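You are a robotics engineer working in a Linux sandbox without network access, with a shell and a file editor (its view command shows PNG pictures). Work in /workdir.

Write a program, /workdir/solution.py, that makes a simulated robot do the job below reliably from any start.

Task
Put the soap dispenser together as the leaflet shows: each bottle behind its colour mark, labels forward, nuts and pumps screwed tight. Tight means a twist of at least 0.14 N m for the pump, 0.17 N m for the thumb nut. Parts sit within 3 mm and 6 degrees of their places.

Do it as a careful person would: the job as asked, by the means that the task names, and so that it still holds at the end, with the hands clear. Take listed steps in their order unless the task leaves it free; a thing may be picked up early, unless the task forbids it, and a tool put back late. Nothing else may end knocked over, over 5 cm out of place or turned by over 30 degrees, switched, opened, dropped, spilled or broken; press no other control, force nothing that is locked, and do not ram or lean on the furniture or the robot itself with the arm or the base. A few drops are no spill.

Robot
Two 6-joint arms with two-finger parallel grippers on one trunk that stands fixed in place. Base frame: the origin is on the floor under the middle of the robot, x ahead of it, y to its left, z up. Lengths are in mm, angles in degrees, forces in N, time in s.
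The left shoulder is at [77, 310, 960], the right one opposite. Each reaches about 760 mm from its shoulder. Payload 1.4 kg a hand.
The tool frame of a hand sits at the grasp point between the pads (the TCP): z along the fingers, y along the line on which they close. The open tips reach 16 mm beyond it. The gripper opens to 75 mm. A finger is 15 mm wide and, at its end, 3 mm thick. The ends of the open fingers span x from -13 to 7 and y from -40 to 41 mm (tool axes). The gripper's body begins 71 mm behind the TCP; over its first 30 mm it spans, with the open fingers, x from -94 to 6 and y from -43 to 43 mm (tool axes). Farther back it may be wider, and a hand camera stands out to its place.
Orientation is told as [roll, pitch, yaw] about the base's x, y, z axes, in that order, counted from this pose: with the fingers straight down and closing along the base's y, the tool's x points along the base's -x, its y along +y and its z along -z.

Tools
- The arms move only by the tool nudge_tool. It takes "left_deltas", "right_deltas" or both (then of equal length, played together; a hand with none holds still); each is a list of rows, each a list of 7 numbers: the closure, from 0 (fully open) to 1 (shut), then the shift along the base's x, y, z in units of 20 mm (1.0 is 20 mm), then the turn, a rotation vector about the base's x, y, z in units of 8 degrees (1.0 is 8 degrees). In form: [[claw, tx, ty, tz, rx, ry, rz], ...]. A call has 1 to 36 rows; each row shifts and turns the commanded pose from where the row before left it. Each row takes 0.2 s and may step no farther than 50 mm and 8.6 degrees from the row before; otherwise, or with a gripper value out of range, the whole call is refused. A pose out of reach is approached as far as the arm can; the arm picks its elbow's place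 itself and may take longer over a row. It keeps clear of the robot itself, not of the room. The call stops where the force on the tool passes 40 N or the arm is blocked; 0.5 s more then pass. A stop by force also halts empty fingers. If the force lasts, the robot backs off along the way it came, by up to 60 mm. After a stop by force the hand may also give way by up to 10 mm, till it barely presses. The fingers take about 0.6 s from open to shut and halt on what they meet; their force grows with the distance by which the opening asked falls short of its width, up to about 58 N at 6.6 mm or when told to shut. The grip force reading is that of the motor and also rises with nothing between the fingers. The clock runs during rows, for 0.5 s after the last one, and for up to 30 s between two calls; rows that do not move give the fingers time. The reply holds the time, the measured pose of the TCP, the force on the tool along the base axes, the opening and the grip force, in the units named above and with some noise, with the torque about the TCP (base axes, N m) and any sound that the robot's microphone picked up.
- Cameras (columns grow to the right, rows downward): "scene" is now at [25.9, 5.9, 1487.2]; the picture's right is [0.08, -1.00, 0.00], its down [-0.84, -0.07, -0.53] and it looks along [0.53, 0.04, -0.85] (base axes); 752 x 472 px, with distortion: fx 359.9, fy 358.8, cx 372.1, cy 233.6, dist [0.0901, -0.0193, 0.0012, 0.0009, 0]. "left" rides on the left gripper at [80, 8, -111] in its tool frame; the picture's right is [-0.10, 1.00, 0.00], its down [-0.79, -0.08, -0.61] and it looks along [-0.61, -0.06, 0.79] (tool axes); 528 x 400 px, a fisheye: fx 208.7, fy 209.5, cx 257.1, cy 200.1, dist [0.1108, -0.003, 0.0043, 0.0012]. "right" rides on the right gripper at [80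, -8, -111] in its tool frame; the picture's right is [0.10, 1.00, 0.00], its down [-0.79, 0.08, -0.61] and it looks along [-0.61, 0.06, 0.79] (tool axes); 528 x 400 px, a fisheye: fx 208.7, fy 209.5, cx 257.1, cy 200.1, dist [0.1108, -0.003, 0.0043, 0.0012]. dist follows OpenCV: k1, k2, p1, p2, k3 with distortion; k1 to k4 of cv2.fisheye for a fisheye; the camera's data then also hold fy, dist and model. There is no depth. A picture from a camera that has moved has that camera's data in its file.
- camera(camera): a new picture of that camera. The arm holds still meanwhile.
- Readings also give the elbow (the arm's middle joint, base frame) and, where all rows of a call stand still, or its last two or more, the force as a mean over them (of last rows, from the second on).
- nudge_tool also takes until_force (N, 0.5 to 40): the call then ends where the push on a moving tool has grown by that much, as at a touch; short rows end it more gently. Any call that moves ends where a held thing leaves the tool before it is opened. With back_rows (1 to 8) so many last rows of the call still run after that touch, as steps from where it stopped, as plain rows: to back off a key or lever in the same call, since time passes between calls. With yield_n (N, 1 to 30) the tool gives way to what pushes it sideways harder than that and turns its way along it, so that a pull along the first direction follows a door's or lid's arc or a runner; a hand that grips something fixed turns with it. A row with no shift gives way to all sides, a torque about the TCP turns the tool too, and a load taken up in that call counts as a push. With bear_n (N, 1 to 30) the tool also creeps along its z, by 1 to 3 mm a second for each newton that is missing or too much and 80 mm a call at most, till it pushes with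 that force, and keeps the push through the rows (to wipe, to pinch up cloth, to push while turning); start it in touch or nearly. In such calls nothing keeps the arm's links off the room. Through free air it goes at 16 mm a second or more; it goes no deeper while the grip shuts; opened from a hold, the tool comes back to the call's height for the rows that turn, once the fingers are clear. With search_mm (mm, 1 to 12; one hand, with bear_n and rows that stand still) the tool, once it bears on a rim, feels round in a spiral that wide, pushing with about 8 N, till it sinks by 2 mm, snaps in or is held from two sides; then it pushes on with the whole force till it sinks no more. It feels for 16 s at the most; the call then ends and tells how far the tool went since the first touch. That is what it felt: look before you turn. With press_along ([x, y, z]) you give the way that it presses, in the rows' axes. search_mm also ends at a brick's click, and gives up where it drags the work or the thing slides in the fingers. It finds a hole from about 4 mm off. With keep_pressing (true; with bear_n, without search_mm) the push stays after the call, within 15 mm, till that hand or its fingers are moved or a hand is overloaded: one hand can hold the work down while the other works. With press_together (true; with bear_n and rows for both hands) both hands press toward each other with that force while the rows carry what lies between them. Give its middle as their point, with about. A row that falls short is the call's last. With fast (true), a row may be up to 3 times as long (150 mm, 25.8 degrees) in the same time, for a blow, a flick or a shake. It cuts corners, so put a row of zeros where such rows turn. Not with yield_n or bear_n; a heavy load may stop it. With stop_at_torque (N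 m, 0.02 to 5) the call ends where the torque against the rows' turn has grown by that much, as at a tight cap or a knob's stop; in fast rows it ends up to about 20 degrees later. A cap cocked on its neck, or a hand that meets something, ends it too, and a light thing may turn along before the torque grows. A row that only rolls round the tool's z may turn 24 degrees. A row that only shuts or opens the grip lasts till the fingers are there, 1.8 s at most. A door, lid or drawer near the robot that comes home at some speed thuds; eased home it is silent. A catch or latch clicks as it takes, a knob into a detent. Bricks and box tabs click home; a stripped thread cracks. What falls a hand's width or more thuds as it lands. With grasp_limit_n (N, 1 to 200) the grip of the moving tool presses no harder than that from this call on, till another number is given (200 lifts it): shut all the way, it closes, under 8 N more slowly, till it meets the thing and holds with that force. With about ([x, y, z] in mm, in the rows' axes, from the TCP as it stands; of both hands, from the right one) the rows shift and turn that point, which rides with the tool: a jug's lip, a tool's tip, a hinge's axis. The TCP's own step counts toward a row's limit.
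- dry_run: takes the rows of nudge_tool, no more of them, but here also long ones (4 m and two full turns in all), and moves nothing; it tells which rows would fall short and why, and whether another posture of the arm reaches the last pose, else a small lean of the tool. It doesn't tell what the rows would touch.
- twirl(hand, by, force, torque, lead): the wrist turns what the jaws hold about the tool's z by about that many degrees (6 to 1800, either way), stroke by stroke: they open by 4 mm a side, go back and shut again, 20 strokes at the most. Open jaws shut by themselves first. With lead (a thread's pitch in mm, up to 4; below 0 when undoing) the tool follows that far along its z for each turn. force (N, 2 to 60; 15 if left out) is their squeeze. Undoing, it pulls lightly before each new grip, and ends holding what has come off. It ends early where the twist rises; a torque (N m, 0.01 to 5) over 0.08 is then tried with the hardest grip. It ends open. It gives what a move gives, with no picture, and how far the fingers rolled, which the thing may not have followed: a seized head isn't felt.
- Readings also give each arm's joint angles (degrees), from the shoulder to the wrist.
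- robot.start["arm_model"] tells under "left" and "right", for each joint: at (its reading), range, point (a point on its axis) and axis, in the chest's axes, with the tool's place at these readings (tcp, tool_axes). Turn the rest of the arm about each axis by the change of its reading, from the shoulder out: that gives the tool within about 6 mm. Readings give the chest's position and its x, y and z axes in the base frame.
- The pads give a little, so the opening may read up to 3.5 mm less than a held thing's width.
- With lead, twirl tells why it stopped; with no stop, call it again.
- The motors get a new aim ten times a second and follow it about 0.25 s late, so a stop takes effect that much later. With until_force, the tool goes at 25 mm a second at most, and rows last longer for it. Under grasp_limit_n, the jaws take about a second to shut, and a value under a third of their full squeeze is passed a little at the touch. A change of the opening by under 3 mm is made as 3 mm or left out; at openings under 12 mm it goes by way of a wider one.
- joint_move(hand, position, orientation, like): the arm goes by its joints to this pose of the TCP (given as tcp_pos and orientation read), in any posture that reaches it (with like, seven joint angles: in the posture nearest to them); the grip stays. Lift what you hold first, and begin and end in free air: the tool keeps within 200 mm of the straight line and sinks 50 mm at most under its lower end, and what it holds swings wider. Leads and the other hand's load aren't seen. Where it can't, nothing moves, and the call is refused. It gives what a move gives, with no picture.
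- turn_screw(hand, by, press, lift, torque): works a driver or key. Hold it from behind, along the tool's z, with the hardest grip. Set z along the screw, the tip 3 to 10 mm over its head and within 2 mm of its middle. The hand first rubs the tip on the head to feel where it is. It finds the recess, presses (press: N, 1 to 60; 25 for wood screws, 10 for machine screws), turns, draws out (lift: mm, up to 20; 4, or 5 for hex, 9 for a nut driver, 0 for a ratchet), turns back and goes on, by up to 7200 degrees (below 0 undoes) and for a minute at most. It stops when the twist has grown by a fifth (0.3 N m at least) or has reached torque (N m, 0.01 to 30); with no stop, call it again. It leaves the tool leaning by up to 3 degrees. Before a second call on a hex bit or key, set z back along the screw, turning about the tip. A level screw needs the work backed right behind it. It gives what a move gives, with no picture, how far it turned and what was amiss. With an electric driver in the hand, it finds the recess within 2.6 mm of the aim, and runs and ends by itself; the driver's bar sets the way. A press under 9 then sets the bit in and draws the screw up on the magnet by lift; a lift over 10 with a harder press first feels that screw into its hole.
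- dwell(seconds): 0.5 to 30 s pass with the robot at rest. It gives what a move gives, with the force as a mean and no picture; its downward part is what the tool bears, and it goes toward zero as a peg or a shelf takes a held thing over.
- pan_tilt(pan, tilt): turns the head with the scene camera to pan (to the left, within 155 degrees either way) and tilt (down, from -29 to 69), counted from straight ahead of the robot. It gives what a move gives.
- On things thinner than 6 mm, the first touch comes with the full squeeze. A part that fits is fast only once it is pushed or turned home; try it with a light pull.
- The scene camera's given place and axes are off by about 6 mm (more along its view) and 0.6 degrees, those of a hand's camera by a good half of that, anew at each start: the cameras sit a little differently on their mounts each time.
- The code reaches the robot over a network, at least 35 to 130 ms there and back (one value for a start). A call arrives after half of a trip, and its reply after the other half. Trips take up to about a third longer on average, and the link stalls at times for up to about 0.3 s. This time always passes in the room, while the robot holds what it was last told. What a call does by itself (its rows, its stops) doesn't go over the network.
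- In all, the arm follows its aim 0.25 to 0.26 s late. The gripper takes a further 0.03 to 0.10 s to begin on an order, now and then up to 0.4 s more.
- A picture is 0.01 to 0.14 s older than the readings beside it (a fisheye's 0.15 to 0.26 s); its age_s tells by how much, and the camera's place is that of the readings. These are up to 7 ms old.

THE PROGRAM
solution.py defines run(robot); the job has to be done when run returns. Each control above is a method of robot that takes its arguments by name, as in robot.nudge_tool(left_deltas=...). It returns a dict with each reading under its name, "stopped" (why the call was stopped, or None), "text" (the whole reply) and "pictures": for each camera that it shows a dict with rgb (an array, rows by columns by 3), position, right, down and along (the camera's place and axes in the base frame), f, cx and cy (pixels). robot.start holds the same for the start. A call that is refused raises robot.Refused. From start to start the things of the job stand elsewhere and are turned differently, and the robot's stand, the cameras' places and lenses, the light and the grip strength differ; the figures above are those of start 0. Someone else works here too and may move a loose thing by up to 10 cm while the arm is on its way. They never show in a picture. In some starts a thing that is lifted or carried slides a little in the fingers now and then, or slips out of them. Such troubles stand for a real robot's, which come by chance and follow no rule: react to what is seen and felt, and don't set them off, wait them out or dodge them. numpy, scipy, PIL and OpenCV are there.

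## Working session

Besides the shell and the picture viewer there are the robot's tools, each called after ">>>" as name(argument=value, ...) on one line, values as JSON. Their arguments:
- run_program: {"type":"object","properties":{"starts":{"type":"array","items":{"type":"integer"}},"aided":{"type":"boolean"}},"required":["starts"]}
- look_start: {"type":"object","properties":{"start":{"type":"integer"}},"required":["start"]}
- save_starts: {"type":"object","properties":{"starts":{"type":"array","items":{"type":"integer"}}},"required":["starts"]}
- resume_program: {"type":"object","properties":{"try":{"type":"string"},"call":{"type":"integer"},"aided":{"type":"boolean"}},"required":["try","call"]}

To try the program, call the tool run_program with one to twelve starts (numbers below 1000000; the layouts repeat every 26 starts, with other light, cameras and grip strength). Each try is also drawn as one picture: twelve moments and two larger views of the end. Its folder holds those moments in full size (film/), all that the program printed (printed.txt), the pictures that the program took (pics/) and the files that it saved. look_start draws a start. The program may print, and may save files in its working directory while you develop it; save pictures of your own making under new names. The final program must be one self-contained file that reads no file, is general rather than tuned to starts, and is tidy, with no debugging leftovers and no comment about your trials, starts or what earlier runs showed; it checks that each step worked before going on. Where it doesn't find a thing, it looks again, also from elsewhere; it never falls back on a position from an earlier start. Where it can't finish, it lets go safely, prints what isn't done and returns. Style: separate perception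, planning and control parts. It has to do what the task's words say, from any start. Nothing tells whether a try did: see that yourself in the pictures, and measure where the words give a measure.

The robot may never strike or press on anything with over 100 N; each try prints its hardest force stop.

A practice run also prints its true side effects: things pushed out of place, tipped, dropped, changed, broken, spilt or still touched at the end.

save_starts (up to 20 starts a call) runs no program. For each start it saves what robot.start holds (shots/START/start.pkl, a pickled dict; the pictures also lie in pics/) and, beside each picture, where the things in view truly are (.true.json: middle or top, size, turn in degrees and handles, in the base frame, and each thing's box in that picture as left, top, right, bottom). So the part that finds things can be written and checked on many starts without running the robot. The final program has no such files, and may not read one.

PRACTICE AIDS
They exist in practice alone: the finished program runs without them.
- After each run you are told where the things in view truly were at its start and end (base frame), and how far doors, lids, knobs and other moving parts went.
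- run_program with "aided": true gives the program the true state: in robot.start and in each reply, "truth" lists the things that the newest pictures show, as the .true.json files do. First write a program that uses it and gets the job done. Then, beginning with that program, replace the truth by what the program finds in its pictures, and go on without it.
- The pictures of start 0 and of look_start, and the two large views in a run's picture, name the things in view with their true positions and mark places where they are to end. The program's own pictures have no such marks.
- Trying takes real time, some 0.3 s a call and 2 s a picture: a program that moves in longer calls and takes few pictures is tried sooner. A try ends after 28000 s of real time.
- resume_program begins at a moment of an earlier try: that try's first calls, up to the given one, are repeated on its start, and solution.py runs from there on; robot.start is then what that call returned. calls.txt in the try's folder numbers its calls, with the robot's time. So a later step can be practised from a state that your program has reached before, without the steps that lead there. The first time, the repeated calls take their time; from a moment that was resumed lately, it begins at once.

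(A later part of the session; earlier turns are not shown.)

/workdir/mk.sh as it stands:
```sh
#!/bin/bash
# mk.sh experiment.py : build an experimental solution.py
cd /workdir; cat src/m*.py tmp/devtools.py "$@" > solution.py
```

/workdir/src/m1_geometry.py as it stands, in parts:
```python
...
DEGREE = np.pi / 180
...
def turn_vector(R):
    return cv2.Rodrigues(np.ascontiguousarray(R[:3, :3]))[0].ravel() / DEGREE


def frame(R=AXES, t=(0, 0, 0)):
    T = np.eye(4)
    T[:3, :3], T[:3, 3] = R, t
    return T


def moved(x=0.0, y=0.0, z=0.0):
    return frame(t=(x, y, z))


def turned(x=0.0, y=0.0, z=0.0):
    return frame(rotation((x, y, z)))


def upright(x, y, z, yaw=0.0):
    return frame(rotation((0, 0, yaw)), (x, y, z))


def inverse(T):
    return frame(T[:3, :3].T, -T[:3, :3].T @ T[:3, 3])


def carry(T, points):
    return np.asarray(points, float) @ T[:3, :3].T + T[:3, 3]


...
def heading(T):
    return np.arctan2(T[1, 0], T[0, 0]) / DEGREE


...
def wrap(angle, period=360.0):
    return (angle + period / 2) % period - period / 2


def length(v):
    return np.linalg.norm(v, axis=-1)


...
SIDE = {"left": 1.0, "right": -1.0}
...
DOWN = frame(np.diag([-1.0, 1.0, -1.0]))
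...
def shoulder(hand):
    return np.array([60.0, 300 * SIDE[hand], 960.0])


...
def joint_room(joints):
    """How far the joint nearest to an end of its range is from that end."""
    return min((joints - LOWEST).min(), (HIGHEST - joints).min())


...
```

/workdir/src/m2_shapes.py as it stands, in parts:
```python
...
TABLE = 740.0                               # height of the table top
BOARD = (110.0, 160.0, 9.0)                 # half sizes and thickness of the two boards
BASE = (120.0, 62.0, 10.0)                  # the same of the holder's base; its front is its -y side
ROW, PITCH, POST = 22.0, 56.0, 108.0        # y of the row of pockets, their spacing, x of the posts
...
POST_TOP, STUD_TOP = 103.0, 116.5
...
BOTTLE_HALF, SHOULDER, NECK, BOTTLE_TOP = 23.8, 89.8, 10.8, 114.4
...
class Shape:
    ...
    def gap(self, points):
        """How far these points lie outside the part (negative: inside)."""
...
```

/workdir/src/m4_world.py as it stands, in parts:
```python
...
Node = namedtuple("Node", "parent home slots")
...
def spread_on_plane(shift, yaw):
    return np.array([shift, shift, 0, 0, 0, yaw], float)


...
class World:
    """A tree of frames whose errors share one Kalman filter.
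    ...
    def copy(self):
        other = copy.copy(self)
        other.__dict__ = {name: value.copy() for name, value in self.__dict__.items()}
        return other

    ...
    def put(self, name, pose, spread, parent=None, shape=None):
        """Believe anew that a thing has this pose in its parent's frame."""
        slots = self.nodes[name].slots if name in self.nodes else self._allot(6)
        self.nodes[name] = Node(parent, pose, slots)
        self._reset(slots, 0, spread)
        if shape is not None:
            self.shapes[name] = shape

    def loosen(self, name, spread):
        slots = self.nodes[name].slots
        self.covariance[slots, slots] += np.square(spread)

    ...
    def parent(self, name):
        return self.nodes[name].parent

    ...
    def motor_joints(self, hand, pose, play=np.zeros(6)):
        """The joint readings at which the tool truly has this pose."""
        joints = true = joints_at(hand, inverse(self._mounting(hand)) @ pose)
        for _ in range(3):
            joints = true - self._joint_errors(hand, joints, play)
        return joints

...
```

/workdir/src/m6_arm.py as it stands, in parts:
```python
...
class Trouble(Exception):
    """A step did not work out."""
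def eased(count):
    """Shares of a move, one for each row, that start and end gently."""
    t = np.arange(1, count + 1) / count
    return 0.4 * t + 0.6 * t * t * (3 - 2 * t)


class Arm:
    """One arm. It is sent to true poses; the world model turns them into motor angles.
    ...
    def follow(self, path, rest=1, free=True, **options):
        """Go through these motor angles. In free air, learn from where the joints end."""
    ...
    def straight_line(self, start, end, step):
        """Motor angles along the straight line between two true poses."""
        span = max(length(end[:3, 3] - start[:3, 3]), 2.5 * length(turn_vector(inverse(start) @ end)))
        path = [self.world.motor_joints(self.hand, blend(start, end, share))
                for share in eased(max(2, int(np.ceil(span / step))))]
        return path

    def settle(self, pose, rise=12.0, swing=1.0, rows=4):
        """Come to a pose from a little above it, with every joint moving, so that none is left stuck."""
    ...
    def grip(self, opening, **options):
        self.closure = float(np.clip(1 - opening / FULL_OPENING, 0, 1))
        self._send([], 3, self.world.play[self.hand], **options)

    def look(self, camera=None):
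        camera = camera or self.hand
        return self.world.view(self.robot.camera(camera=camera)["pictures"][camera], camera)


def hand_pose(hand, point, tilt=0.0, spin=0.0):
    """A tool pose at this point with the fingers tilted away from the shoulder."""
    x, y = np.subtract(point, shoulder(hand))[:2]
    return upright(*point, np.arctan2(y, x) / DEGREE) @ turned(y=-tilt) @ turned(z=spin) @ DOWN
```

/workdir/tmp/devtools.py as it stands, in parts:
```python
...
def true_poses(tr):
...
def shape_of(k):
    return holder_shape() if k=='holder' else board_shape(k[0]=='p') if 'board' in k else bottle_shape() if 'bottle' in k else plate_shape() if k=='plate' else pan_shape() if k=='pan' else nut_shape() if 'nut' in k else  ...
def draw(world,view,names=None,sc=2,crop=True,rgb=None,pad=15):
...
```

>>> run_program(starts=[13,3], aided=true)

```text
start 13: the program ran to its end; ended at 279 s after 113 calls; force stops 0; side effects: none; picture: runs/011_start13/film.png
truly, at the start (base frame, mm): dispenser holder middle [343.0, 135.0, 798.0], turned -28.0 degrees; shampoo refill bottle middle [484.0, 363.0, 806.0], turned -144.0 degrees; conditioner refill bottle middle [449.0, 453.0, 806.0], turned -89.0 degrees; body wash refill bottle middle [391.0, 342.0, 806.0], turned -89.0 degrees; lock plate middle [364.0, -80.0, 763.0], turned 2.0 degrees; drip pan middle [320.0, 417.0, 757.0], turned -85.0 degrees; pump middle [509.0, -70.0, 813.0], turned -88.0 degrees; pump middle [511.0, -140.0, 813.0], turned -88.0 degrees; pump middle [514.0, -210.0, 813.0], turned -88.0 degrees; thumb nut middle [336.0, -174.0, 756.0], turned 60.0 degrees; thumb nut middle [383.0, -189.0, 756.0], turned -88.0 degrees; pump board middle [402.0, -143.0, 780.0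], turned -88.0 degrees; bottle board middle [390.0, 397.0, 744.0], turned -89.0 degrees
truly, at the end (base frame, mm): dispenser holder middle [343.0, 135.0, 798.0], turned -28.0 degrees; shampoo refill bottle middle [484.0, 363.0, 806.0], turned -144.0 degrees; conditioner refill bottle middle [449.0, 453.0, 806.0], turned -89.0 degrees; body wash refill bottle middle [391.0, 342.0, 806.0], turned -89.0 degrees; lock plate middle [364.0, -80.0, 763.0], turned 2.0 degrees; drip pan middle [320.0, 417.0, 757.0], turned -85.0 degrees; pump middle [509.0, -70.0, 813.0], turned -88.0 degrees; pump middle [511.0, -140.0, 813.0], turned -88.0 degrees; pump middle [514.0, -210.0, 813.0], turned -88.0 degrees; thumb nut middle [336.0, -174.0, 756.0], turned 60.0 degrees; thumb nut middle [383.0, -189.0, 756.0], turned -88.0 degrees; note block middle [258.0, 585.0, 780.0], turned -86.0 degrees; bottle board middle [390.0, 397.0, 744.0], turned -89.0 degrees; steel cup middle [258.0, 680.0, 777.0], turned -90.0 degrees; green caddy middle [435.0, 630.0, 772.0], turned -90.0 degrees; pump board middle [402.0, -143.0, 780.0], turned -88.0 degrees
left (330, 120, 900) 12 1 4 first [ 1.1 -0.7  0.2] rms [1.06 0.9  0.85] [0.22 0.22 0.34 0.39 0.07 0.28] trail [ 0.26  1.02  0.6  -0.4  -0.54  0.66]
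left (330, 120, 900) 12 1 2 first [1.4 0.5 1. ] rms [0.91 0.8  0.58] [0.21 0.24 0.26 0.18 0.14 0.16] trail [ 0.21  1.34  0.01 -0.22 -0.6   0.71]
left (330, 120, 900) 20 1.7 3 first [ 1.8 -1.   0.9] rms [0.95 0.73 1.19] [0.16 0.25 0.46 0.35 0.11 0.15] trail [ 0.36  1.16  0.49 -0.46 -0.53  0.62]
left (330, 120, 900) 20 1.7 8 first [1.  2.2 0.6] rms [0.54 0.47 0.86] [0.14 0.28 0.32 0.25 0.18 0.1 ] trail [ 0.15  0.92  0.43 -0.23 -0.53  1.06]
descent [[0.5, -0.8, 2.8], [-0.7, -0.1, 1.7], [-0.6, 1.0, -0.1], [1.6, -0.5, 0.7]]
left (450, 130, 900) 12 1 4 first [-1.4  0.8 -2.4] rms [1.4  0.93 0.97] [0.16 0.26 0.54 0.29 0.17 0.16] trail [ 0.29  1.25  0.34 -0.35 -0.57  0.89]
left (450, 130, 900) 12 1 2 first [ 0.8  1.3 -0. ] rms [1.43 1.15 1.2 ] [0.09 0.52 0.85 0.53 0.07 0.17] trail [ 0.38  1.06  0.91 -0.52 -0.6   0.79]
left (450, 130, 900) 20 1.7 3 first [-2.   0.9 -0.5] rms [2.18 0.92 1.05] [0.15 0.54 0.97 0.49 0.16 0.23] trail [ 0.36  1.37  0.15 -0.1  -0.47  0.93]
left (450, 130, 900) 20 1.7 8 first [-0.4  2.5 -2.3] rms [1.06 0.72 1.12] [0.11 0.34 0.73 0.51 0.21 0.09] trail [ 0.32  1.46 -0.02  0.1  -0.62  0.84]
descent [[1.9, -2.0, 0.8], [2.2, -1.9, 3.4], [1.0, -1.3, -0.3], [-0.9, -1.5, 0.7]]
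right (400, 90, 930) 12 1 4 first [2.4 1.2 1.8] rms [0.59 1.14 3.68] [0.15 0.52 0.78 0.48 0.21 0.18] trail [ 0.37 -0.98  0.82 -0.89 -0.48  0.4 ]
right (400, 90, 930) 12 1 2 first [ 0.2 -0.6 -6.2] rms [0.91 0.86 3.42] [0.12 0.43 0.4  0.19 0.08 0.14] trail [ 0.42 -1.51  1.01 -1.08 -0.54  0.54]
right (400, 90, 930) 20 1.7 3 first [0.2 0.3 1.7] rms [0.91 1.07 0.78] [0.13 0.23 0.37 0.33 0.13 0.09] trail [ 0.43 -1.43  0.6  -0.82 -0.72  0.56]
right (400, 90, 930) 20 1.7 8 first [1.5 0.8 9.1] rms [0.66 0.91 1.94] [0.13 0.25 0.54 0.35 0.21 0.15] trail [ 0.57 -2.11  1.95 -1.57 -0.66  0.4 ]
descent [[1.4, -0.8, 1.9], [0.2, -2.0, 0.3], [2.4, -0.1, 2.2], [0.7, -0.8, -6.4]]

start 3: the program ran to its end; ended at 277 s after 113 calls; force stops 0; side effects: none; picture: runs/011_start3/film.png
truly, at the start (base frame, mm): dispenser holder middle [370.0, 115.0, 798.0], turned 10.0 degrees; shampoo refill bottle middle [492.0, 391.0, 806.0], turned -98.0 degrees; conditioner refill bottle middle [463.0, 507.0, 806.0], turned -98.0 degrees; body wash refill bottle middle [388.0, 406.0, 806.0], turned -98.0 degrees; lock plate middle [375.0, -52.0, 763.0], turned -6.0 degrees; drip pan middle [302.0, 558.0, 757.0], turned -25.0 degrees; pump middle [520.0, -62.0, 813.0], turned -96.0 degrees; pump middle [513.0, -131.0, 813.0], turned -96.0 degrees; pump middle [506.0, -201.0, 813.0], turned -96.0 degrees; thumb nut middle [319.0, -176.0, 756.0], turned 133.0 degrees; thumb nut middle [431.0, -182.0, 756.0], turned -138.0 degrees; bottle board middle [396.0, 461.0, 744.0], turned -98.0 degrees; note block middle [258.0, 685.0, 780.0], turned -86.0 degrees; steel cup middle [258.0, 780.0, 777.0], turned -90.0 degrees; green caddy middle [435.0, 730.0, 772.0], turned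 -90.0 degrees; pump board middle [404.0, -120.0, 780.0], turned -96.0 degrees
truly, at the end (base frame, mm): dispenser holder middle [370.0, 115.0, 798.0], turned 10.0 degrees; shampoo refill bottle middle [492.0, 391.0, 806.0], turned -98.0 degrees; conditioner refill bottle middle [463.0, 507.0, 806.0], turned -98.0 degrees; body wash refill bottle middle [388.0, 406.0, 806.0], turned -98.0 degrees; lock plate middle [375.0, -52.0, 763.0], turned -6.0 degrees; drip pan middle [302.0, 558.0, 757.0], turned -25.0 degrees; pump middle [520.0, -62.0, 813.0], turned -96.0 degrees; pump middle [513.0, -131.0, 813.0], turned -96.0 degrees; pump middle [506.0, -201.0, 813.0], turned -96.0 degrees; thumb nut middle [319.0, -176.0, 756.0], turned 133.0 degrees; thumb nut middle [431.0, -182.0, 756.0], turned -138.0 degrees; bottle board middle [396.0, 461.0, 744.0], turned -98.0 degrees; note block middle [258.0, 685.0, 780.0], turned -86.0 degrees; steel cup middle [258.0, 780.0, 777.0], turned -90.0 degrees; green caddy middle [435.0, 730.0, 772.0], turned -90.0 degrees; pump board middle [404.0, -120.0, 780.0], turned -96.0 degrees
left (330, 120, 900) 12 1 4 first [2.2 1.  0.8] rms [0.6  1.05 0.77] [0.22 0.09 0.28 0.22 0.18 0.22] trail [ 0.15  0.93  0.62 -0.6  -0.56  0.87]
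left (330, 120, 900) 12 1 2 first [-0.5 -1.6  0.2] rms [1.42 1.44 1.43] [0.28 0.26 0.31 0.28 0.09 0.28] trail [ 0.17  0.72  0.95 -0.71 -0.71  0.85]
left (330, 120, 900) 20 1.7 3 first [-0.8 -2.1  2. ] rms [1.54 1.4  0.71] [0.26 0.23 0.42 0.19 0.05 0.25] trail [ 0.18  0.82  0.8  -0.56 -0.71  0.96]
left (330, 120, 900) 20 1.7 8 first [-1.1 -1.2  0.7] rms [0.41 1.16 0.9 ] [0.25 0.26 0.31 0.21 0.21 0.18] trail [ 0.22  1.11  0.77 -0.84 -0.78  0.8 ]
descent [[-1.2, 0.2, -0.7], [-0.9, 0.4, 1.7], [0.5, -0.8, 2.2], [-2.1, 2.0, 0.5]]
left (450, 130, 900) 12 1 4 first [-0.9 -1.2 -1.7] rms [0.83 0.73 1.46] [0.06 0.23 0.61 0.4  0.11 0.09] trail [ 0.18  1.43  0.13 -0.24 -0.44  1.06]
left (450, 130, 900) 12 1 2 first [1.8 0.7 0.5] rms [1.63 0.56 0.16] [0.12 0.41 0.71 0.48 0.12 0.17] trail [ 0.19  1.69 -0.33  0.05 -0.7   1.04]
left (450, 130, 900) 20 1.7 3 first [ 0.8 -1.  -0. ] rms [1.54 0.48 1.42] [0.12 0.38 0.62 0.41 0.15 0.11] trail [ 0.12  1.1   0.73 -0.61 -0.56  1.04]
left (450, 130, 900) 20 1.7 8 first [-0.2 -0.   0.1] rms [0.44 0.88 0.91] [0.17 0.31 0.39 0.31 0.16 0.22] trail [ 0.3   1.28  0.42 -0.44 -0.6   0.97]
descent [[-1.2, -0.5, -1.7], [0.6, -1.6, 0.7], [-0.6, 0.3, -0.9], [2.1, -2.1, 1.8]]
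right (400, 90, 930) 12 1 4 first [ 1.1 -0.7 -3. ] rms [0.84 0.77 2.68] [0.07 0.33 0.89 0.6  0.21 0.13] trail [ 0.34 -1.39  0.9  -1.08 -0.81  0.62]
right (400, 90, 930) 12 1 2 first [-0.4  1.6 -3.4] rms [0.73 1.12 1.25] [0.14 0.19 0.39 0.3  0.11 0.12] trail [ 0.27 -1.55  0.79 -0.92 -0.88  0.49]
right (400, 90, 930) 20 1.7 3 first [-0.2  0.2 -0.9] rms [0.96 1.02 0.76] [0.16 0.3  0.6  0.39 0.22 0.18] trail [ 0.24 -1.72  0.74 -1.02 -0.75  0.66]
right (400, 90, 930) 20 1.7 8 first [0.9 0.9 0.5] rms [0.63 0.92 0.91] [0.07 0.38 0.79 0.53 0.08 0.17] trail [ 0.38 -1.71  1.22 -1.37 -0.86  0.66]
descent [[0.7, -1.1, -2.1], [2.7, -0.2, 0.4], [3.2, -1.1, 0.5], [1.4, -2.3, -4.9]]
```

```bash
cd /workdir/src && cat > m7_plan.py <<'E'
# ==================================================================================================
# Planning: grasps and routes
# ==================================================================================================

FINGER_SECTIONS = ((16, -6, 2.5), (6, -14, 4), (-4, -23, 5.5), (-14, -32, 7), (-28, -44, 13),
                   (-44, -60, 20), (-62, -78, 25))        # z, least x and thickness of a finger
GOOD_CLEARANCE = 25.0


def grid(*axes):
    return np.stack(np.meshgrid(*axes, indexing="ij"), -1).reshape(-1, len(axes))


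def hand_points(opening):
    """Points on the fingers, the gripper's body and the camera, in the tool frame."""
    parts = [grid(np.linspace(x, 8, 2 + (8 - x) // 14), side * (opening / 2 + np.array([0, thick])), [z])
             for z, x, thick in FINGER_SECTIONS for side in (-1, 1)]
    parts.append(grid(np.linspace(-94, 6, 6), np.linspace(-45, 45, 5), [-71, -101, -140]))
    parts.append(grid([30, 58, 80, 104], [-28, 0, 28], [-92, -135]))
    return np.vstack(parts)


def part_points(shape):
    return shape.rows[::1 + len(shape.rows) // 80, :3]


def clearance(points, solids):
    """The least distance of these points from the table and the things on it."""
    least = points[:, 2].min() - TABLE
    for shape, pose in solids:
        local = carry(inverse(pose), points)
        low, high = shape.rows[:, :3].min(0) - GOOD_CLEARANCE, shape.rows[:, :3].max(0) + GOOD_CLEARANCE
        local = local[((local > low) & (local < high)).all(1)]
        if len(local):
            least = min(least, shape.gap(local).min())
    return least


def grasp_pose(point, yaw, tilt, pad):
    """The tool pose that has its pads, so far beyond the TCP, on this point.

    The fingers close along y turned by the yaw. They tilt about that line, so the pads stay upright.
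    """
    return upright(*point, yaw) @ turned(y=-tilt) @ DOWN @ moved(z=-pad)


def reach_room(world, hand, poses):
    return min(joint_room(world.motor_joints(hand, pose)) for pose in poses)


def to_polar(hand, pose):
    """A tool pose as radius, bearing and height about the shoulder, and yaw against that bearing, pitch and roll."""
    x, y, _ = pose[:3, 3] - shoulder(hand)
    R, bearing = pose @ DOWN, np.arctan2(y, x) / DEGREE
    return np.array([np.hypot(x, y), bearing, pose[2, 3], wrap(heading(R) - bearing),
                     -np.arcsin(R[2, 0]) / DEGREE, np.arctan2(R[2, 1], R[2, 2]) / DEGREE])


def from_polar(hand, polar):
    radius, bearing, z, yaw, pitch, roll = polar
    return (upright(*shoulder(hand)[:2], z, bearing) @ upright(radius, 0, 0, yaw)
            @ turned(y=pitch) @ turned(x=roll) @ DOWN)


def polar_line(a, b, step):
    span = max(length(np.r_[b[0] - a[0], (b[1] - a[1]) * 7, b[2] - a[2]]), 4 * abs(b[3:] - a[3:]).max())
    return [a + (b - a) * share for share in eased(1 + int(span / step))]


def plan_route(world, hand, start, goal):
    """Tool poses, one for each row, that lead up from the start, across, and down to the goal."""
    held = [name for name in world.shapes if world.parent(name) == hand]
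    points = np.vstack([hand_points(world.openings[hand])]
                       + [carry(world.pose(name, hand), part_points(world.shapes[name])) for name in held])
    solids = world.solids(*held)
    ends = [to_polar(hand, start), to_polar(hand, goal)]

    def reachable(polar):
        return joint_room(world.motor_joints(hand, from_polar(hand, polar))) > 1.5

    def raised(polar, z):
        while polar[2] + 1 < z and reachable(polar + min(10, z - polar[2]) * np.eye(6)[2]):
            polar = polar + min(10, z - polar[2]) * np.eye(6)[2]
        return polar

    def rate(stops):
        line = stops[:1] + [polar for a, b in zip(stops, stops[1:]) for polar in polar_line(a, b, 14)]
        if not all(map(reachable, line[1:-1])):
            return -np.inf
        return clearance(np.vstack([carry(from_polar(hand, polar), points) for polar in line]), solids)

    def choices():
        lowest = max(ends[0][2], ends[1][2])
        levels = [(z, raised(ends[0], z), raised(ends[1], z)) for z in lowest + np.arange(0, max(20, 1030 - lowest), 20)]
        for _, a, b in levels:
            yield [a, b]
        chance = np.random.default_rng(0)
        for _ in range(150):
            z, a, b = levels[chance.integers(len(levels))]
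            middle = a + (b - a) * chance.uniform(0.1, 0.9, 6)
            middle[:3] = middle[0] + chance.uniform(-110, 30), middle[1] + chance.uniform(-15, 15), z
            yield [a, middle, b]

    best, stops = -np.inf, None
    for choice in choices():
        rating = rate(choice)
        if rating > best + 1:
            best, stops = rating, choice
        if best > GOOD_CLEARANCE - 1:
            break
    if best < 3:
        raise Trouble(f"no clear way for the {hand} arm")
    stops = [ends[0], *stops, ends[1]]
    return [from_polar(hand, polar) for a, b in zip(stops, stops[1:]) if abs(a - b).max() > 0.01
            for polar in polar_line(a, b, 22)]


E
cat > m8_job.py <<'E'
# ==================================================================================================
# Planning: the job
# ==================================================================================================

Grasp = namedtuple("Grasp", "pose width")     # the tool's pose in the part's frame, and the part's width there
COLOURS = {"orange bottle": -PITCH, "white bottle": 0.0, "green bottle": PITCH}    # x of each colour mark


class Hands:
    """Moves that are watched with the hand cameras: travelling, lining up, taking and letting go."""

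    def __init__(self, robot):
        self.robot, self.world = robot, World(robot.start)
        self.arms = {hand: Arm(robot, self.world, hand) for hand in SIDE}

    def see(self, hand):
        view = self.arms[hand].look()
        return view, self.world.observe(view)

    def travel(self, hand, pose):
        arm = self.arms[hand]
        route = plan_route(self.world, hand, arm.pose, pose)
        arm.follow([self.world.motor_joints(hand, step) for step in route], rest=2)

    def park(self, hand):
        self.travel(hand, from_polar(hand, (290, 62 * SIDE[hand], 985, 0, -12, 0)))

    def line_up(self, hand, name, goal, points, within):
        """Bring the tool, or the part in it, to a pose that may itself become better known."""
        world, arm = self.world, self.arms[hand]

        def miss():
            errors = carry(world.pose(name), points) - carry(goal(), points)
            return max(length(errors[:, :2]).max(), abs(errors[:, 2]).max() / 2.5)

        for looks in range(6):
            for tries in range(5):
                if miss() < within * (0.8 + 0.1 * (tries + looks)):
                    break
                arm.settle(goal() @ world.pose(hand, name))
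            self.see(hand)
            note("line up", name, tries, miss())
            if miss() < within * (1 + 0.1 * looks):
                return

    def slide(self, hand, start, end, step=5.0, **options):
        arm = self.arms[hand]
        return arm.follow(arm.straight_line(start, end, step), rest=2, **options)

    def take(self, hand, name, grasp, above, force):
        """Grip a part, coming down on it from so far above."""
        world, arm = self.world, self.arms[hand]

        def goal(height):
            return moved(z=height) @ world.pose(name) @ grasp.pose

        arm.grip(grasp.width + 18)
        self.travel(hand, goal(above + 35))
        self.see(hand)
        self.slide(hand, goal(above + 35), goal(above))
        self.line_up(hand, hand, lambda: goal(above), np.array([[0, -15, 8], [0, 15, 8]]), 1.8)
        self.slide(hand, goal(above), goal(0))
        note("at grasp", (inverse(goal(0)) @ arm.pose)[:3, 3])
        arm.grip(0, grasp_limit_n=force)
        note("gripped", arm.opening, (inverse(goal(0)) @ arm.pose)[:3, 3])
        world.put(name, world.pose(name, hand), (1.5, 1.5, 1.5, 2, 2, 2), hand)
        self.see(hand)
        return goal

    def let_go(self, hand, name, parent, pose, spread, opening):
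        self.arms[hand].grip(opening)
        self.world.put(name, pose, spread, parent)


E
cd /workdir && cat >> tmp/devtools.py <<'E'
def note(*a):
    print(' '.join(str(np.round(x,2)) if isinstance(x,(float,np.ndarray)) else str(x) for x in a))
def rel(W,a,b):
    T=W.pose(a,b);return np.r_[T[:3,3],turn_vector(T)].round(1)
class Spy:
    """counts calls"""
    def __init__(s,r): s._r=r;s.n=0;s.start=r.start;s.Refused=r.Refused;s.truth=r.start.get('truth');s.last=None
    def __getattr__(s,k):
        f=getattr(s._r,k)
        def g(**kw):
            s.n+=1;out=f(**kw);s.last=out
            if out.get('truth'): s.truth=out['truth']
            if out.get('stopped'): print('STOP',k,out['stopped'])
            return out
        return g
def checkpoint(J,tag):
    A={h:{k:v for k,v in a.__dict__.items() if k not in('robot','world')} for h,a in J.arms.items()}
    for a in A.values(): a['reply']={k:v for k,v in a['reply'].items() if k not in('pictures','truth','arm_model')}
    W=J.world.copy();W.nodes={k:tuple(v) for k,v in W.nodes.items()};W.shapes=list(W.shapes)
    extra={k:v for k,v in J.__dict__.items() if k not in('robot','world','arms')}
    pickle.dump((W.__dict__,A,extra),open(f'ck_{tag}.pkl','wb'));print('CHECKPOINT',tag,'call',J.robot.n)
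def restore(cls,robot,blob):
    import base64,zlib
    Wd,A,extra=pickle.loads(zlib.decompress(base64.b64decode(blob)));J=cls.__new__(cls);J.robot=robot;W=J.world=World.__new__(World);W.__dict__=Wd
    W.nodes={k:Node(*v) for k,v in W.nodes.items()};W.shapes={k:shape_of(k) for k in W.shapes};J.arms={};J.__dict__.update(extra)
    for h,d in A.items():
        a=Arm.__new__(Arm);a.__dict__=d;a.robot=robot;a.world=W;J.arms[h]=a
    return J
_observe=World.observe
def observe(self,view,*a,**k):
    m=_observe(self,view,*a,**k)
    if SPY and self is SPY[1]:
        cv2.imwrite('o_%03d.jpg'%SPY[0].n,draw(self,view,crop=False,sc=2),[1,88])
    return m
World.observe=observe
SPY=[]
E
cat > ck.sh <<'E'
#!/bin/bash
# ck.sh checkpoint.pkl -> tmp/blob.py
python3 -c "
import base64,zlib,sys
print('BLOB=',repr(base64.b64encode(zlib.compress(open('$1','rb').read()))))" > /workdir/tmp/blob.py
E
chmod +x ck.sh
cat > tmp/e9.py <<'E'
def best_grasp(W,hand,name,target,point,pad,yaws,tilts,lift):
    c=[]
    for yaw in yaws:
        for tilt in tilts:
            g=grasp_pose(point,yaw,tilt,pad)
            room=reach_room(W,hand,[moved(z=z)@T@g for T in (W.pose(name),target) for z in (0,lift)])
            c.append((min(room,15)-.15*abs(tilt),room,yaw,tilt,g))
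    b=max(c,key=lambda x:x[0]);note('grasp',name,b[:4]);return b[4]
def run(robot):
    robot=Spy(robot);J=Hands(robot);W=J.world;SPY[:]=robot,W
    J.park('right');J.park('left');v=J.arms['left'].look('scene')
    for k,T in true_poses(robot.truth).items(): W.put(k,T,spread_on_plane(3,2),None,shape_of(k))
    W.observe(v);H=W.pose('holder')[:3,3]
    for spin in (-50,50):
        J.travel('left',hand_pose('left',(H[0]+20,H[1]+80,960),10,spin));J.see('left')
    L=J.arms['left']
    for name in sorted(COLOURS,key=lambda n:length(W.pose(n)[:2,3]-shoulder('left')[:2])):
        seat=moved(COLOURS[name],ROW,BASE[2])
        g=Grasp(best_grasp(W,'left',name,W.pose('holder')@seat,(0,0,105),6,range(0,360,15),range(-10,41,5),60),2*NECK)
        J.take('left',name,g,28,25)
        J.slide('left',L.pose,moved(z=30)@L.pose);W.loosen(name,(1,.3,1,.5,2,1));J.see('left');note('in hand',rel(W,name,'left'),inverse(g.pose)[:3,3])
        goal=lambda z:W.pose('holder')@moved(z=z)@seat
        J.travel('left',goal(55)@W.pose('left',name));W.loosen(name,(1,.3,1,.5,1,1));J.see('left')
        J.line_up('left',name,lambda:goal(35),grid([-20,20],[-20,20],[0]),1.5)
        note('hover',rel(W,name,'holder'))
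        G=W.pose('left',name);J.slide('left',goal(35)@G,goal(-2)@G,4,free=False);note('down',rel(W,name,'holder'),L.reply['left_force'])
        J.see('left');note('seen',rel(W,name,'holder'))
        J.let_go('left',name,'holder',seat,spread_on_plane(1,1.5),40)
        J.slide('left',L.pose,moved(z=40)@L.pose,10);J.see('left');note('placed',rel(W,name,'holder'))
    J.park('left');checkpoint(J,'bottles')
    R=J.arms['right'];P=W.pose('pump board')[:3,3]
    for spin in (-50,50):
        J.travel('right',hand_pose('right',(P[0],P[1],950),10,spin));J.see('right')
    seat=moved(0,ROW,POST_TOP)
    if abs(wrap(heading(W.pose('holder'))-heading(W.pose('plate'))))>90: seat=seat@turned(z=180)
    g=Grasp(best_grasp(W,'right','plate',W.pose('holder')@seat,(0,0,2),11,(0,180),range(0,41,5),40),42)
    name='plate';J.take('right',name,g,16,40)
    J.slide('right',R.pose,moved(z=40)@R.pose);W.loosen(name,(1,.3,1,.5,2,1));J.see('right');note('in hand',rel(W,name,'right'),inverse(g.pose)[:3,3],R.reply['right_force'])
    goal=lambda z:W.pose('holder')@moved(z=z)@seat
    J.travel('right',goal(50)@W.pose('right',name));W.loosen(name,(1,.3,1,.5,1,1));J.see('right')
    J.line_up('right',name,lambda:goal(27),grid([-POST,POST],[0],[0]),1.2)
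    note('hover',rel(W,name,'holder'));checkpoint(J,'plate_hover')
    G=W.pose('right',name);J.slide('right',goal(27)@G,goal(0)@G,3,free=False);note('down',rel(W,name,'holder'),R.reply['right_force'])
    W.loosen(name,(1,.3,1,.5,2,1));J.see('right');note('seen',rel(W,name,'holder'))
    J.let_go('right',name,'holder',seat,(1,1,3,2,2,1),55)
    J.slide('right',R.pose,moved(z=40)@R.pose,10);J.see('right');note('placed',rel(W,name,'holder'))
    J.park('right');W.observe(R.look('scene'));checkpoint(J,'plate')
E
./mk.sh tmp/e9.py
```

```text
(no output)
```

>>> run_program(starts=[3], aided=true)

```text
start 3: the program crashed; ended at 178 s after 81 calls; force stops 0; side effects: none; picture: runs/012_start3/film.png
truly, at the start (base frame, mm): dispenser holder middle [370.0, 115.0, 798.0], turned 10.0 degrees; shampoo refill bottle middle [492.0, 391.0, 806.0], turned -98.0 degrees; conditioner refill bottle middle [463.0, 507.0, 806.0], turned -98.0 degrees; body wash refill bottle middle [388.0, 406.0, 806.0], turned -98.0 degrees; lock plate middle [375.0, -52.0, 763.0], turned -6.0 degrees; drip pan middle [302.0, 558.0, 757.0], turned -25.0 degrees; pump middle [520.0, -62.0, 813.0], turned -96.0 degrees; pump middle [513.0, -131.0, 813.0], turned -96.0 degrees; pump middle [506.0, -201.0, 813.0], turned -96.0 degrees; thumb nut middle [319.0, -176.0, 756.0], turned 133.0 degrees; thumb nut middle [431.0, -182.0, 756.0], turned -138.0 degrees; bottle board middle [396.0, 461.0, 744.0], turned -98.0 degrees; note block middle [258.0, 685.0, 780.0], turned -86.0 degrees; steel cup middle [258.0, 780.0, 777.0], turned -90.0 degrees; green caddy middle [435.0, 730.0, 772.0], turned -90.0 degrees; pump board middle [404.0, -120.0, 780.0], turned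 -96.0 degrees
truly, at the end (base frame, mm): dispenser holder middle [370.0, 115.0, 798.0], turned 10.0 degrees; shampoo refill bottle middle [311.0, 128.0, 809.0], turned 10.0 degrees; conditioner refill bottle middle [367.0, 138.0, 809.0], turned 10.0 degrees; body wash refill bottle middle [422.0, 147.0, 809.0], turned 9.0 degrees; lock plate middle [375.0, -52.0, 763.0], turned -6.0 degrees; drip pan middle [302.0, 558.0, 757.0], turned -25.0 degrees; pump middle [520.0, -62.0, 813.0], turned -96.0 degrees; pump middle [513.0, -131.0, 813.0], turned -96.0 degrees; pump middle [506.0, -201.0, 813.0], turned -96.0 degrees; thumb nut middle [319.0, -176.0, 756.0], turned 133.0 degrees; thumb nut middle [431.0, -182.0, 756.0], turned -138.0 degrees; note block middle [258.0, 685.0, 780.0], turned -86.0 degrees; steel cup middle [258.0, 780.0, 777.0], turned -90.0 degrees; bottle board middle [396.0, 461.0, 744.0], turned -98.0 degrees; green caddy middle [435.0, 730.0, 772.0], turned -90.0 degrees
grasp green bottle (15.0, np.float64(15.26998931323621), 30, 0)
line up left 1 0.51
at grasp [-0.49 -0.8  -1.86]
gripped 21.4 [-1.03 -0.25 -1.38]
in hand [ -1.1   0.1 112.4 -44.6 174.   -0.3] [  0.   0. 111.]
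line up green bottle 3 2.14
line up green bottle 2 0.56
hover [56.1 22.5 43.9 -0.1  0.  -0. ]
down [56.3 21.9 12.2 -0.  -0.2 -0.3] [0.0, -0.2, 3.6]
seen [56.9 22.4 12.2 -0.1 -0.2 -0.1]
placed [56.9 21.1 10.   0.   0.  -0.1]
grasp orange bottle (14.25, np.float64(16.13420070547967), 0, -5)
line up left 2 1.29
at grasp [-2.13  1.45 -0.63]
gripped 21.4 [-2.29  0.63  1.14]
in hand [ -8.3  -0.1 109.3   0.6 174.8   0.1] [ -9.15   0.   110.6 ]
line up orange bottle 2 0.34
hover [-55.9  21.9  44.3  -0.   -0.3  -0.2]
down [-56.3  21.9  11.6  -0.    0.3   0.2] [2.2, -0.3, 3.0]
seen [-57.   22.5  12.1   0.    0.4   0.5]
placed [-55.6  21.9  10.    0.    0.    0.6]
grasp white bottle (np.float64(13.737821448797803), np.float64(14.487821448797803), 15, -5)
line up left 1 2.12
line up left 1 1.93
at grasp [-1.35  0.89 -1.37]
gripped 20.8 [-1.5   0.57  0.7 ]
in hand [ -9.3  -0.7 110.6 -22.  173.8  -0.4] [ -9.15   0.   110.6 ]
line up white bottle 2 1.17
hover [ 1.1 21.6 44.5  0.1  0.1  0.1]
down [ 0.5 21.4 12.7  0.1 -0.   0. ] [0.7, 0.7, 5.0]
seen [ 0.3 21.7 12.6  0.1 -0.  -0. ]
placed [ 0.7 21.9 10.   0.   0.   0.1]
CHECKPOINT bottles call 81
Traceback (most recent call last):
  File "solution.py", line 1188, in run
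    R=J.arms['right'];P=W.pose('pump board')[:3,3]
                        ~~~~~~^^^^^^^^^^^^^^
  File "solution.py", line 628, in pose
    node = self.nodes[name]
           ~~~~~~~~~~^^^^^^
KeyError: 'pump board'
```

```bash
cd /workdir && sed -i 's/^BASE = (120.0, 62.0, 10.0) /BASE = (120.0, 62.0, 12.0) /' src/m2_shapes.py && ./ck.sh runs/012_start3/ck_bottles.pkl && tail -3 runs/012_start3/calls.txt | cut -c1-200 && sed -n '1,8p' tmp/e9.py > tmp/bg.py && cat > tmp/e10.py <<'E'
def run(robot):
    robot=Spy(robot);robot.n=81;J=restore(Hands,robot,BLOB);W=J.world;SPY[:]=robot,W
    W.put('pump board',upright(404,-120,740,-96),spread_on_plane(3,2),None,shape_of('pump board'))
    for n in COLOURS: W.put(n,moved(z=2)@W.pose(n,'holder'),spread_on_plane(.5,.5),'holder')
    R=J.arms['right'];P=W.pose('pump board')[:3,3]
    for spin in (-50,50):
        J.travel('right',hand_pose('right',(P[0],P[1],950),10,spin));J.see('right')
    seat=moved(0,ROW,POST_TOP)
    if abs(wrap(heading(W.pose('holder'))-heading(W.pose('plate'))))>90: seat=seat@turned(z=180)
    g=Grasp(best_grasp(W,'right','plate',W.pose('holder')@seat,(0,0,2),11,(0,180),range(0,41,5),40),42)
    name='plate';J.take('right',name,g,16,40)
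    J.slide('right',R.pose,moved(z=40)@R.pose);W.loosen(name,(1,.3,1,.5,2,1));J.see('right');note('in hand',rel(W,name,'right'),inverse(g.pose)[:3,3],R.reply['right_force'])
    goal=lambda z:W.pose('holder')@moved(z=z)@seat
    J.travel('right',goal(50)@W.pose('right',name));W.loosen(name,(1,.3,1,.5,1,1));J.see('right')
    J.line_up('right',name,lambda:goal(28),grid([-POST,POST],[0],[0]),1.2)
    note('hover',rel(W,name,'holder'));checkpoint(J,'plate_hover')
    G=W.pose('right',name);J.slide('right',goal(28)@G,goal(0)@G,3,free=False);note('down',rel(W,name,'holder'),R.reply['right_force'])
    W.loosen(name,(1,.3,1,.5,2,1));J.see('right');note('seen',rel(W,name,'holder'))
    J.let_go('right',name,'holder',seat,(1,1,3,2,2,1),55)
    J.slide('right',R.pose,moved(z=40)@R.pose,10);J.see('right');note('placed',rel(W,name,'holder'))
    J.park('right');W.observe(R.look('scene'));checkpoint(J,'plate')
E
./mk.sh tmp/blob.py tmp/bg.py tmp/e10.py
```

```text
79 169.7 s nudge_tool
80 169.8 s camera
81 178.0 s nudge_tool
```

>>> resume_program(try="012_start3", call=81, aided=true)

```text
start 3: the program ran to its end; ended at 250 s after 31 calls; force stops 0; side effects: none; picture: runs/013_start3/film.png
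truly, at the start (base frame, mm): dispenser holder middle [370.0, 115.0, 798.0], turned 10.0 degrees; shampoo refill bottle middle [492.0, 391.0, 806.0], turned -98.0 degrees; conditioner refill bottle middle [463.0, 507.0, 806.0], turned -98.0 degrees; body wash refill bottle middle [388.0, 406.0, 806.0], turned -98.0 degrees; lock plate middle [375.0, -52.0, 763.0], turned -6.0 degrees; drip pan middle [302.0, 558.0, 757.0], turned -25.0 degrees; pump middle [520.0, -62.0, 813.0], turned -96.0 degrees; pump middle [513.0, -131.0, 813.0], turned -96.0 degrees; pump middle [506.0, -201.0, 813.0], turned -96.0 degrees; thumb nut middle [319.0, -176.0, 756.0], turned 133.0 degrees; thumb nut middle [431.0, -182.0, 756.0], turned -138.0 degrees; bottle board middle [396.0, 461.0, 744.0], turned -98.0 degrees; note block middle [258.0, 685.0, 780.0], turned -86.0 degrees; steel cup middle [258.0, 780.0, 777.0], turned -90.0 degrees; green caddy middle [435.0, 730.0, 772.0], turned -90.0 degrees; pump board middle [404.0, -120.0, 780.0], turned -96.0 degrees
truly, at the end (base frame, mm): dispenser holder middle [370.0, 115.0, 798.0], turned 10.0 degrees; shampoo refill bottle middle [311.0, 128.0, 809.0], turned 10.0 degrees; conditioner refill bottle middle [367.0, 138.0, 809.0], turned 10.0 degrees; body wash refill bottle middle [422.0, 147.0, 809.0], turned 9.0 degrees; lock plate middle [367.0, 137.0, 845.0], turned 9.0 degrees; drip pan middle [302.0, 558.0, 757.0], turned -25.0 degrees; pump middle [520.0, -62.0, 813.0], turned -96.0 degrees; pump middle [513.0, -131.0, 813.0], turned -96.0 degrees; pump middle [506.0, -201.0, 813.0], turned -96.0 degrees; thumb nut middle [319.0, -176.0, 756.0], turned 133.0 degrees; thumb nut middle [431.0, -182.0, 756.0],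 turned -138.0 degrees; note block middle [258.0, 685.0, 780.0], turned -86.0 degrees; steel cup middle [258.0, 780.0, 777.0], turned -90.0 degrees; bottle board middle [396.0, 461.0, 744.0], turned -98.0 degrees; green caddy middle [435.0, 730.0, 772.0], turned -90.0 degrees
grasp plate (10.5, np.float64(23.040400124381307), 0, 30)
line up right 2 0.73
at grasp [-2.37  0.35 -0.65]
gripped 41.3 [-2.31  0.06 -0.46]
in hand [   2.1   -0.2   14.    -0.4 -149.8   -0.7] [ 1.    0.   12.73] [-0.8, 0.6, -4.8]
line up plate 4 0.73
hover [ -0.6  21.8 131.3   0.    0.2  -0.1]
CHECKPOINT plate_hover call 104
down [ -0.1  21.3 106.1  -0.1  -0.   -0. ] [1.2, 2.9, 3.8]
seen [ -0.1  21.7 106.5   0.3  -0.1  -0.1]
placed [ -0.3  21.5 103.6  -0.7   0.3   0.1]
CHECKPOINT plate call 112
```

```bash
cd /workdir && ./ck.sh runs/013_start3/ck_plate.pkl && cat > tmp/e11.py <<'E'
def run(robot):
    robot=Spy(robot);robot.n=112;J=restore(Hands,robot,BLOB);W=J.world;SPY[:]=robot,W
    R=J.arms['right'];name='nut 1'
    seat=moved(-POST,ROW,POST_TOP+4)
    p=W.pose(name)[:3,3];az=np.degrees(np.arctan2(p[1]+300,p[0]-60))
    W.put(name,upright(*p,az),spread_on_plane(2,0))
    g=Grasp(grasp_pose((0,0,11.5),0,10,9),24.4)
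    J.take('right',name,g,18,40)
    J.slide('right',R.pose,moved(z=40)@R.pose);W.loosen(name,(1,.3,1,.5,2,0));J.see('right');note('in hand',rel(W,name,'right'),inverse(g.pose)[:3,3],R.reply['right_force'])
    p=(W.pose('holder')@seat)[:3,3];az=np.degrees(np.arctan2(p[1]+300,p[0]-60))
    goal=lambda z,a=0:upright(*(W.pose('holder')@moved(z=z)@seat)[:3,3],az+80+a)
    J.travel('right',goal(40)@W.pose('right',name));W.loosen(name,(1,.3,1,.5,1,0));J.see('right')
    J.line_up('right',name,lambda:goal(13),np.zeros((1,3)),.7)
    note('hover',rel(W,name,'holder'));checkpoint(J,'nut_hover')
    G=W.pose('right',name);z0=13
    for z in (10,7,4,1,-2):
        J.slide('right',goal(z0)@G,goal(z)@G,2,free=False);z0=z;note('down',z,rel(W,name,'holder'),R.reply['right_force'],R.reply['right_wrist_torque'])
    J.see('right');note('seen',rel(W,name,'holder'))
    for a in range(0,-160,-20):
        J.slide('right',goal(-2,a)@G,goal(-2,a-20)@G,12,free=False);note('turn',a,rel(W,name,'holder'),R.reply['right_force'],R.reply['right_wrist_torque'])
    W.loosen(name,(1,.3,1,.5,2,0));J.see('right');note('seen',rel(W,name,'holder'))
    J.slide('right',goal(-2,-160)@G,R.pose,2,free=False)
    J.let_go('right',name,'holder',W.pose(name,'holder'),(1,1,3,2,2,0),40)
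    J.see('right');note('placed',rel(W,name,'holder'))
    J.slide('right',R.pose,moved(z=30)@R.pose,10);J.see('right');note('placed',rel(W,name,'holder'))
    J.park('right');checkpoint(J,'nut')
E
./mk.sh tmp/blob.py tmp/bg.py tmp/e11.py
```

```text
(no output)
```

>>> resume_program(try="013_start3", call=112, aided=true)

```text
start 3: the program ran to its end; ended at 345 s after 49 calls; force stops 0; side effects: none; picture: runs/014_start3/film.png
truly, at the start (base frame, mm): dispenser holder middle [370.0, 115.0, 798.0], turned 10.0 degrees; shampoo refill bottle middle [492.0, 391.0, 806.0], turned -98.0 degrees; conditioner refill bottle middle [463.0, 507.0, 806.0], turned -98.0 degrees; body wash refill bottle middle [388.0, 406.0, 806.0], turned -98.0 degrees; lock plate middle [375.0, -52.0, 763.0], turned -6.0 degrees; drip pan middle [302.0, 558.0, 757.0], turned -25.0 degrees; pump middle [520.0, -62.0, 813.0], turned -96.0 degrees; pump middle [513.0, -131.0, 813.0], turned -96.0 degrees; pump middle [506.0, -201.0, 813.0], turned -96.0 degrees; thumb nut middle [319.0, -176.0, 756.0], turned 133.0 degrees; thumb nut middle [431.0, -182.0, 756.0], turned -138.0 degrees; bottle board middle [396.0, 461.0, 744.0], turned -98.0 degrees; note block middle [258.0, 685.0, 780.0], turned -86.0 degrees; steel cup middle [258.0, 780.0, 777.0], turned -90.0 degrees; green caddy middle [435.0, 730.0, 772.0], turned -90.0 degrees; pump board middle [404.0, -120.0, 780.0], turned -96.0 degrees
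truly, at the end (base frame, mm): dispenser holder middle [370.0, 116.0, 798.0], turned 10.0 degrees; shampoo refill bottle middle [311.0, 128.0, 809.0], turned 10.0 degrees; conditioner refill bottle middle [367.0, 138.0, 809.0], turned 10.0 degrees; body wash refill bottle middle [422.0, 147.0, 809.0], turned 9.0 degrees; lock plate middle [367.0, 137.0, 845.0], turned 9.0 degrees; drip pan middle [302.0, 558.0, 757.0], turned -25.0 degrees; pump middle [520.0, -62.0, 813.0], turned -96.0 degrees; pump middle [513.0, -131.0, 813.0], turned -96.0 degrees; pump middle [506.0, -201.0, 813.0], turned -96.0 degrees; thumb nut middle [260.0, 119.0, 860.0], turned 97.0 degrees; thumb nut middle [431.0, -182.0, 756.0], turned -138.0 degrees; note block middle [258.0, 685.0, 780.0], turned -86.0 degrees; steel cup middle [258.0, 780.0, 777.0], turned -90.0 degrees; bottle board middle [396.0, 461.0, 744.0], turned -98.0 degrees; green caddy middle [435.0, 730.0, 772.0], turned -90.0 degrees
line up right 0 0.81
at grasp [-0.7  -2.03 -0.38]
gripped 22.4 [ 0.19 -1.96 -0.14]
in hand [   2.1   -0.1   19.8   -0.  -170.9    0.4] [ 2.    0.   20.33] [-0.4, 0.0, -2.1]
line up nut 1 4 1.67
line up nut 1 4 0.86
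line up nut 1 1 0.83
hover [-108.5   22.6  117.9    0.2    0.3  134.9]
CHECKPOINT nut_hover call 139
down 10 [-107.7   21.4  114.    -0.1    0.5  135. ] [-0.6, -2.0, 2.7] [0.18, 0.02, 0.04]
down 7 [-107.9   21.6  114.    -0.1    0.5  135.1] [0.5, -0.1, 2.8] [0.1, 0.04, 0.04]
down 4 [-107.9   21.7  113.8   -0.1    0.5  135.1] [2.1, 2.8, 5.8] [0.07, 0.1, 0.03]
down 1 [-107.8   21.6  113.7   -0.2    0.2  135. ] [2.0, 4.7, 8.1] [-0.12, 0.17, 0.04]
down -2 [-107.7   21.6  113.5   -0.3    0.   134.9] [2.2, 4.0, 8.5] [-0.12, 0.19, 0.03]
seen [-107.9   21.8  113.4   -0.    -0.2  135. ]
turn 0 [-108.2   22.1  113.3   -0.2   -0.8  115.5] [0.0, -0.8, 3.2] [-0.2, 0.26, 0.07]
turn -20 [-108.3   21.9  113.    -0.1   -0.8   96. ] [-2.3, -6.2, 1.2] [-0.17, 0.09, 0.03]
turn -40 [-108.5   22.   113.    -0.    -0.9   75.9] [-1.7, -3.7, 1.2] [-0.19, 0.09, 0.08]
turn -60 [-108.5   21.9  112.9   -0.1   -1.    55.8] [1.5, 4.4, 9.6] [-0.14, 0.13, 0.06]
turn -80 [-108.4   22.   112.9   -0.1   -1.1   36.1] [3.2, 3.6, 4.1] [-0.02, 0.03, 0.07]
turn -100 [-108.2   22.4  112.7   -0.1   -1.1   16.1] [1.5, 3.2, 2.7] [0.01, -0.08, 0.08]
turn -120 [-108.2   22.1  112.6   -0.3   -1.1   -4. ] [1.9, 4.1, 2.5] [0.04, -0.08, 0.06]
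turn -140 [-108.3   22.2  112.5   -0.    -1.   -24. ] [1.7, 4.8, 4.1] [-0.32, 0.01, 0.08]
seen [-108.    21.8  112.5   -0.3   -1.3  -24. ]
placed [-107.9   21.8  112.4    0.    -1.3  -24.3]
placed [-108.1   21.9  112.6   -0.4   -1.   -24.3]
CHECKPOINT nut call 161
```

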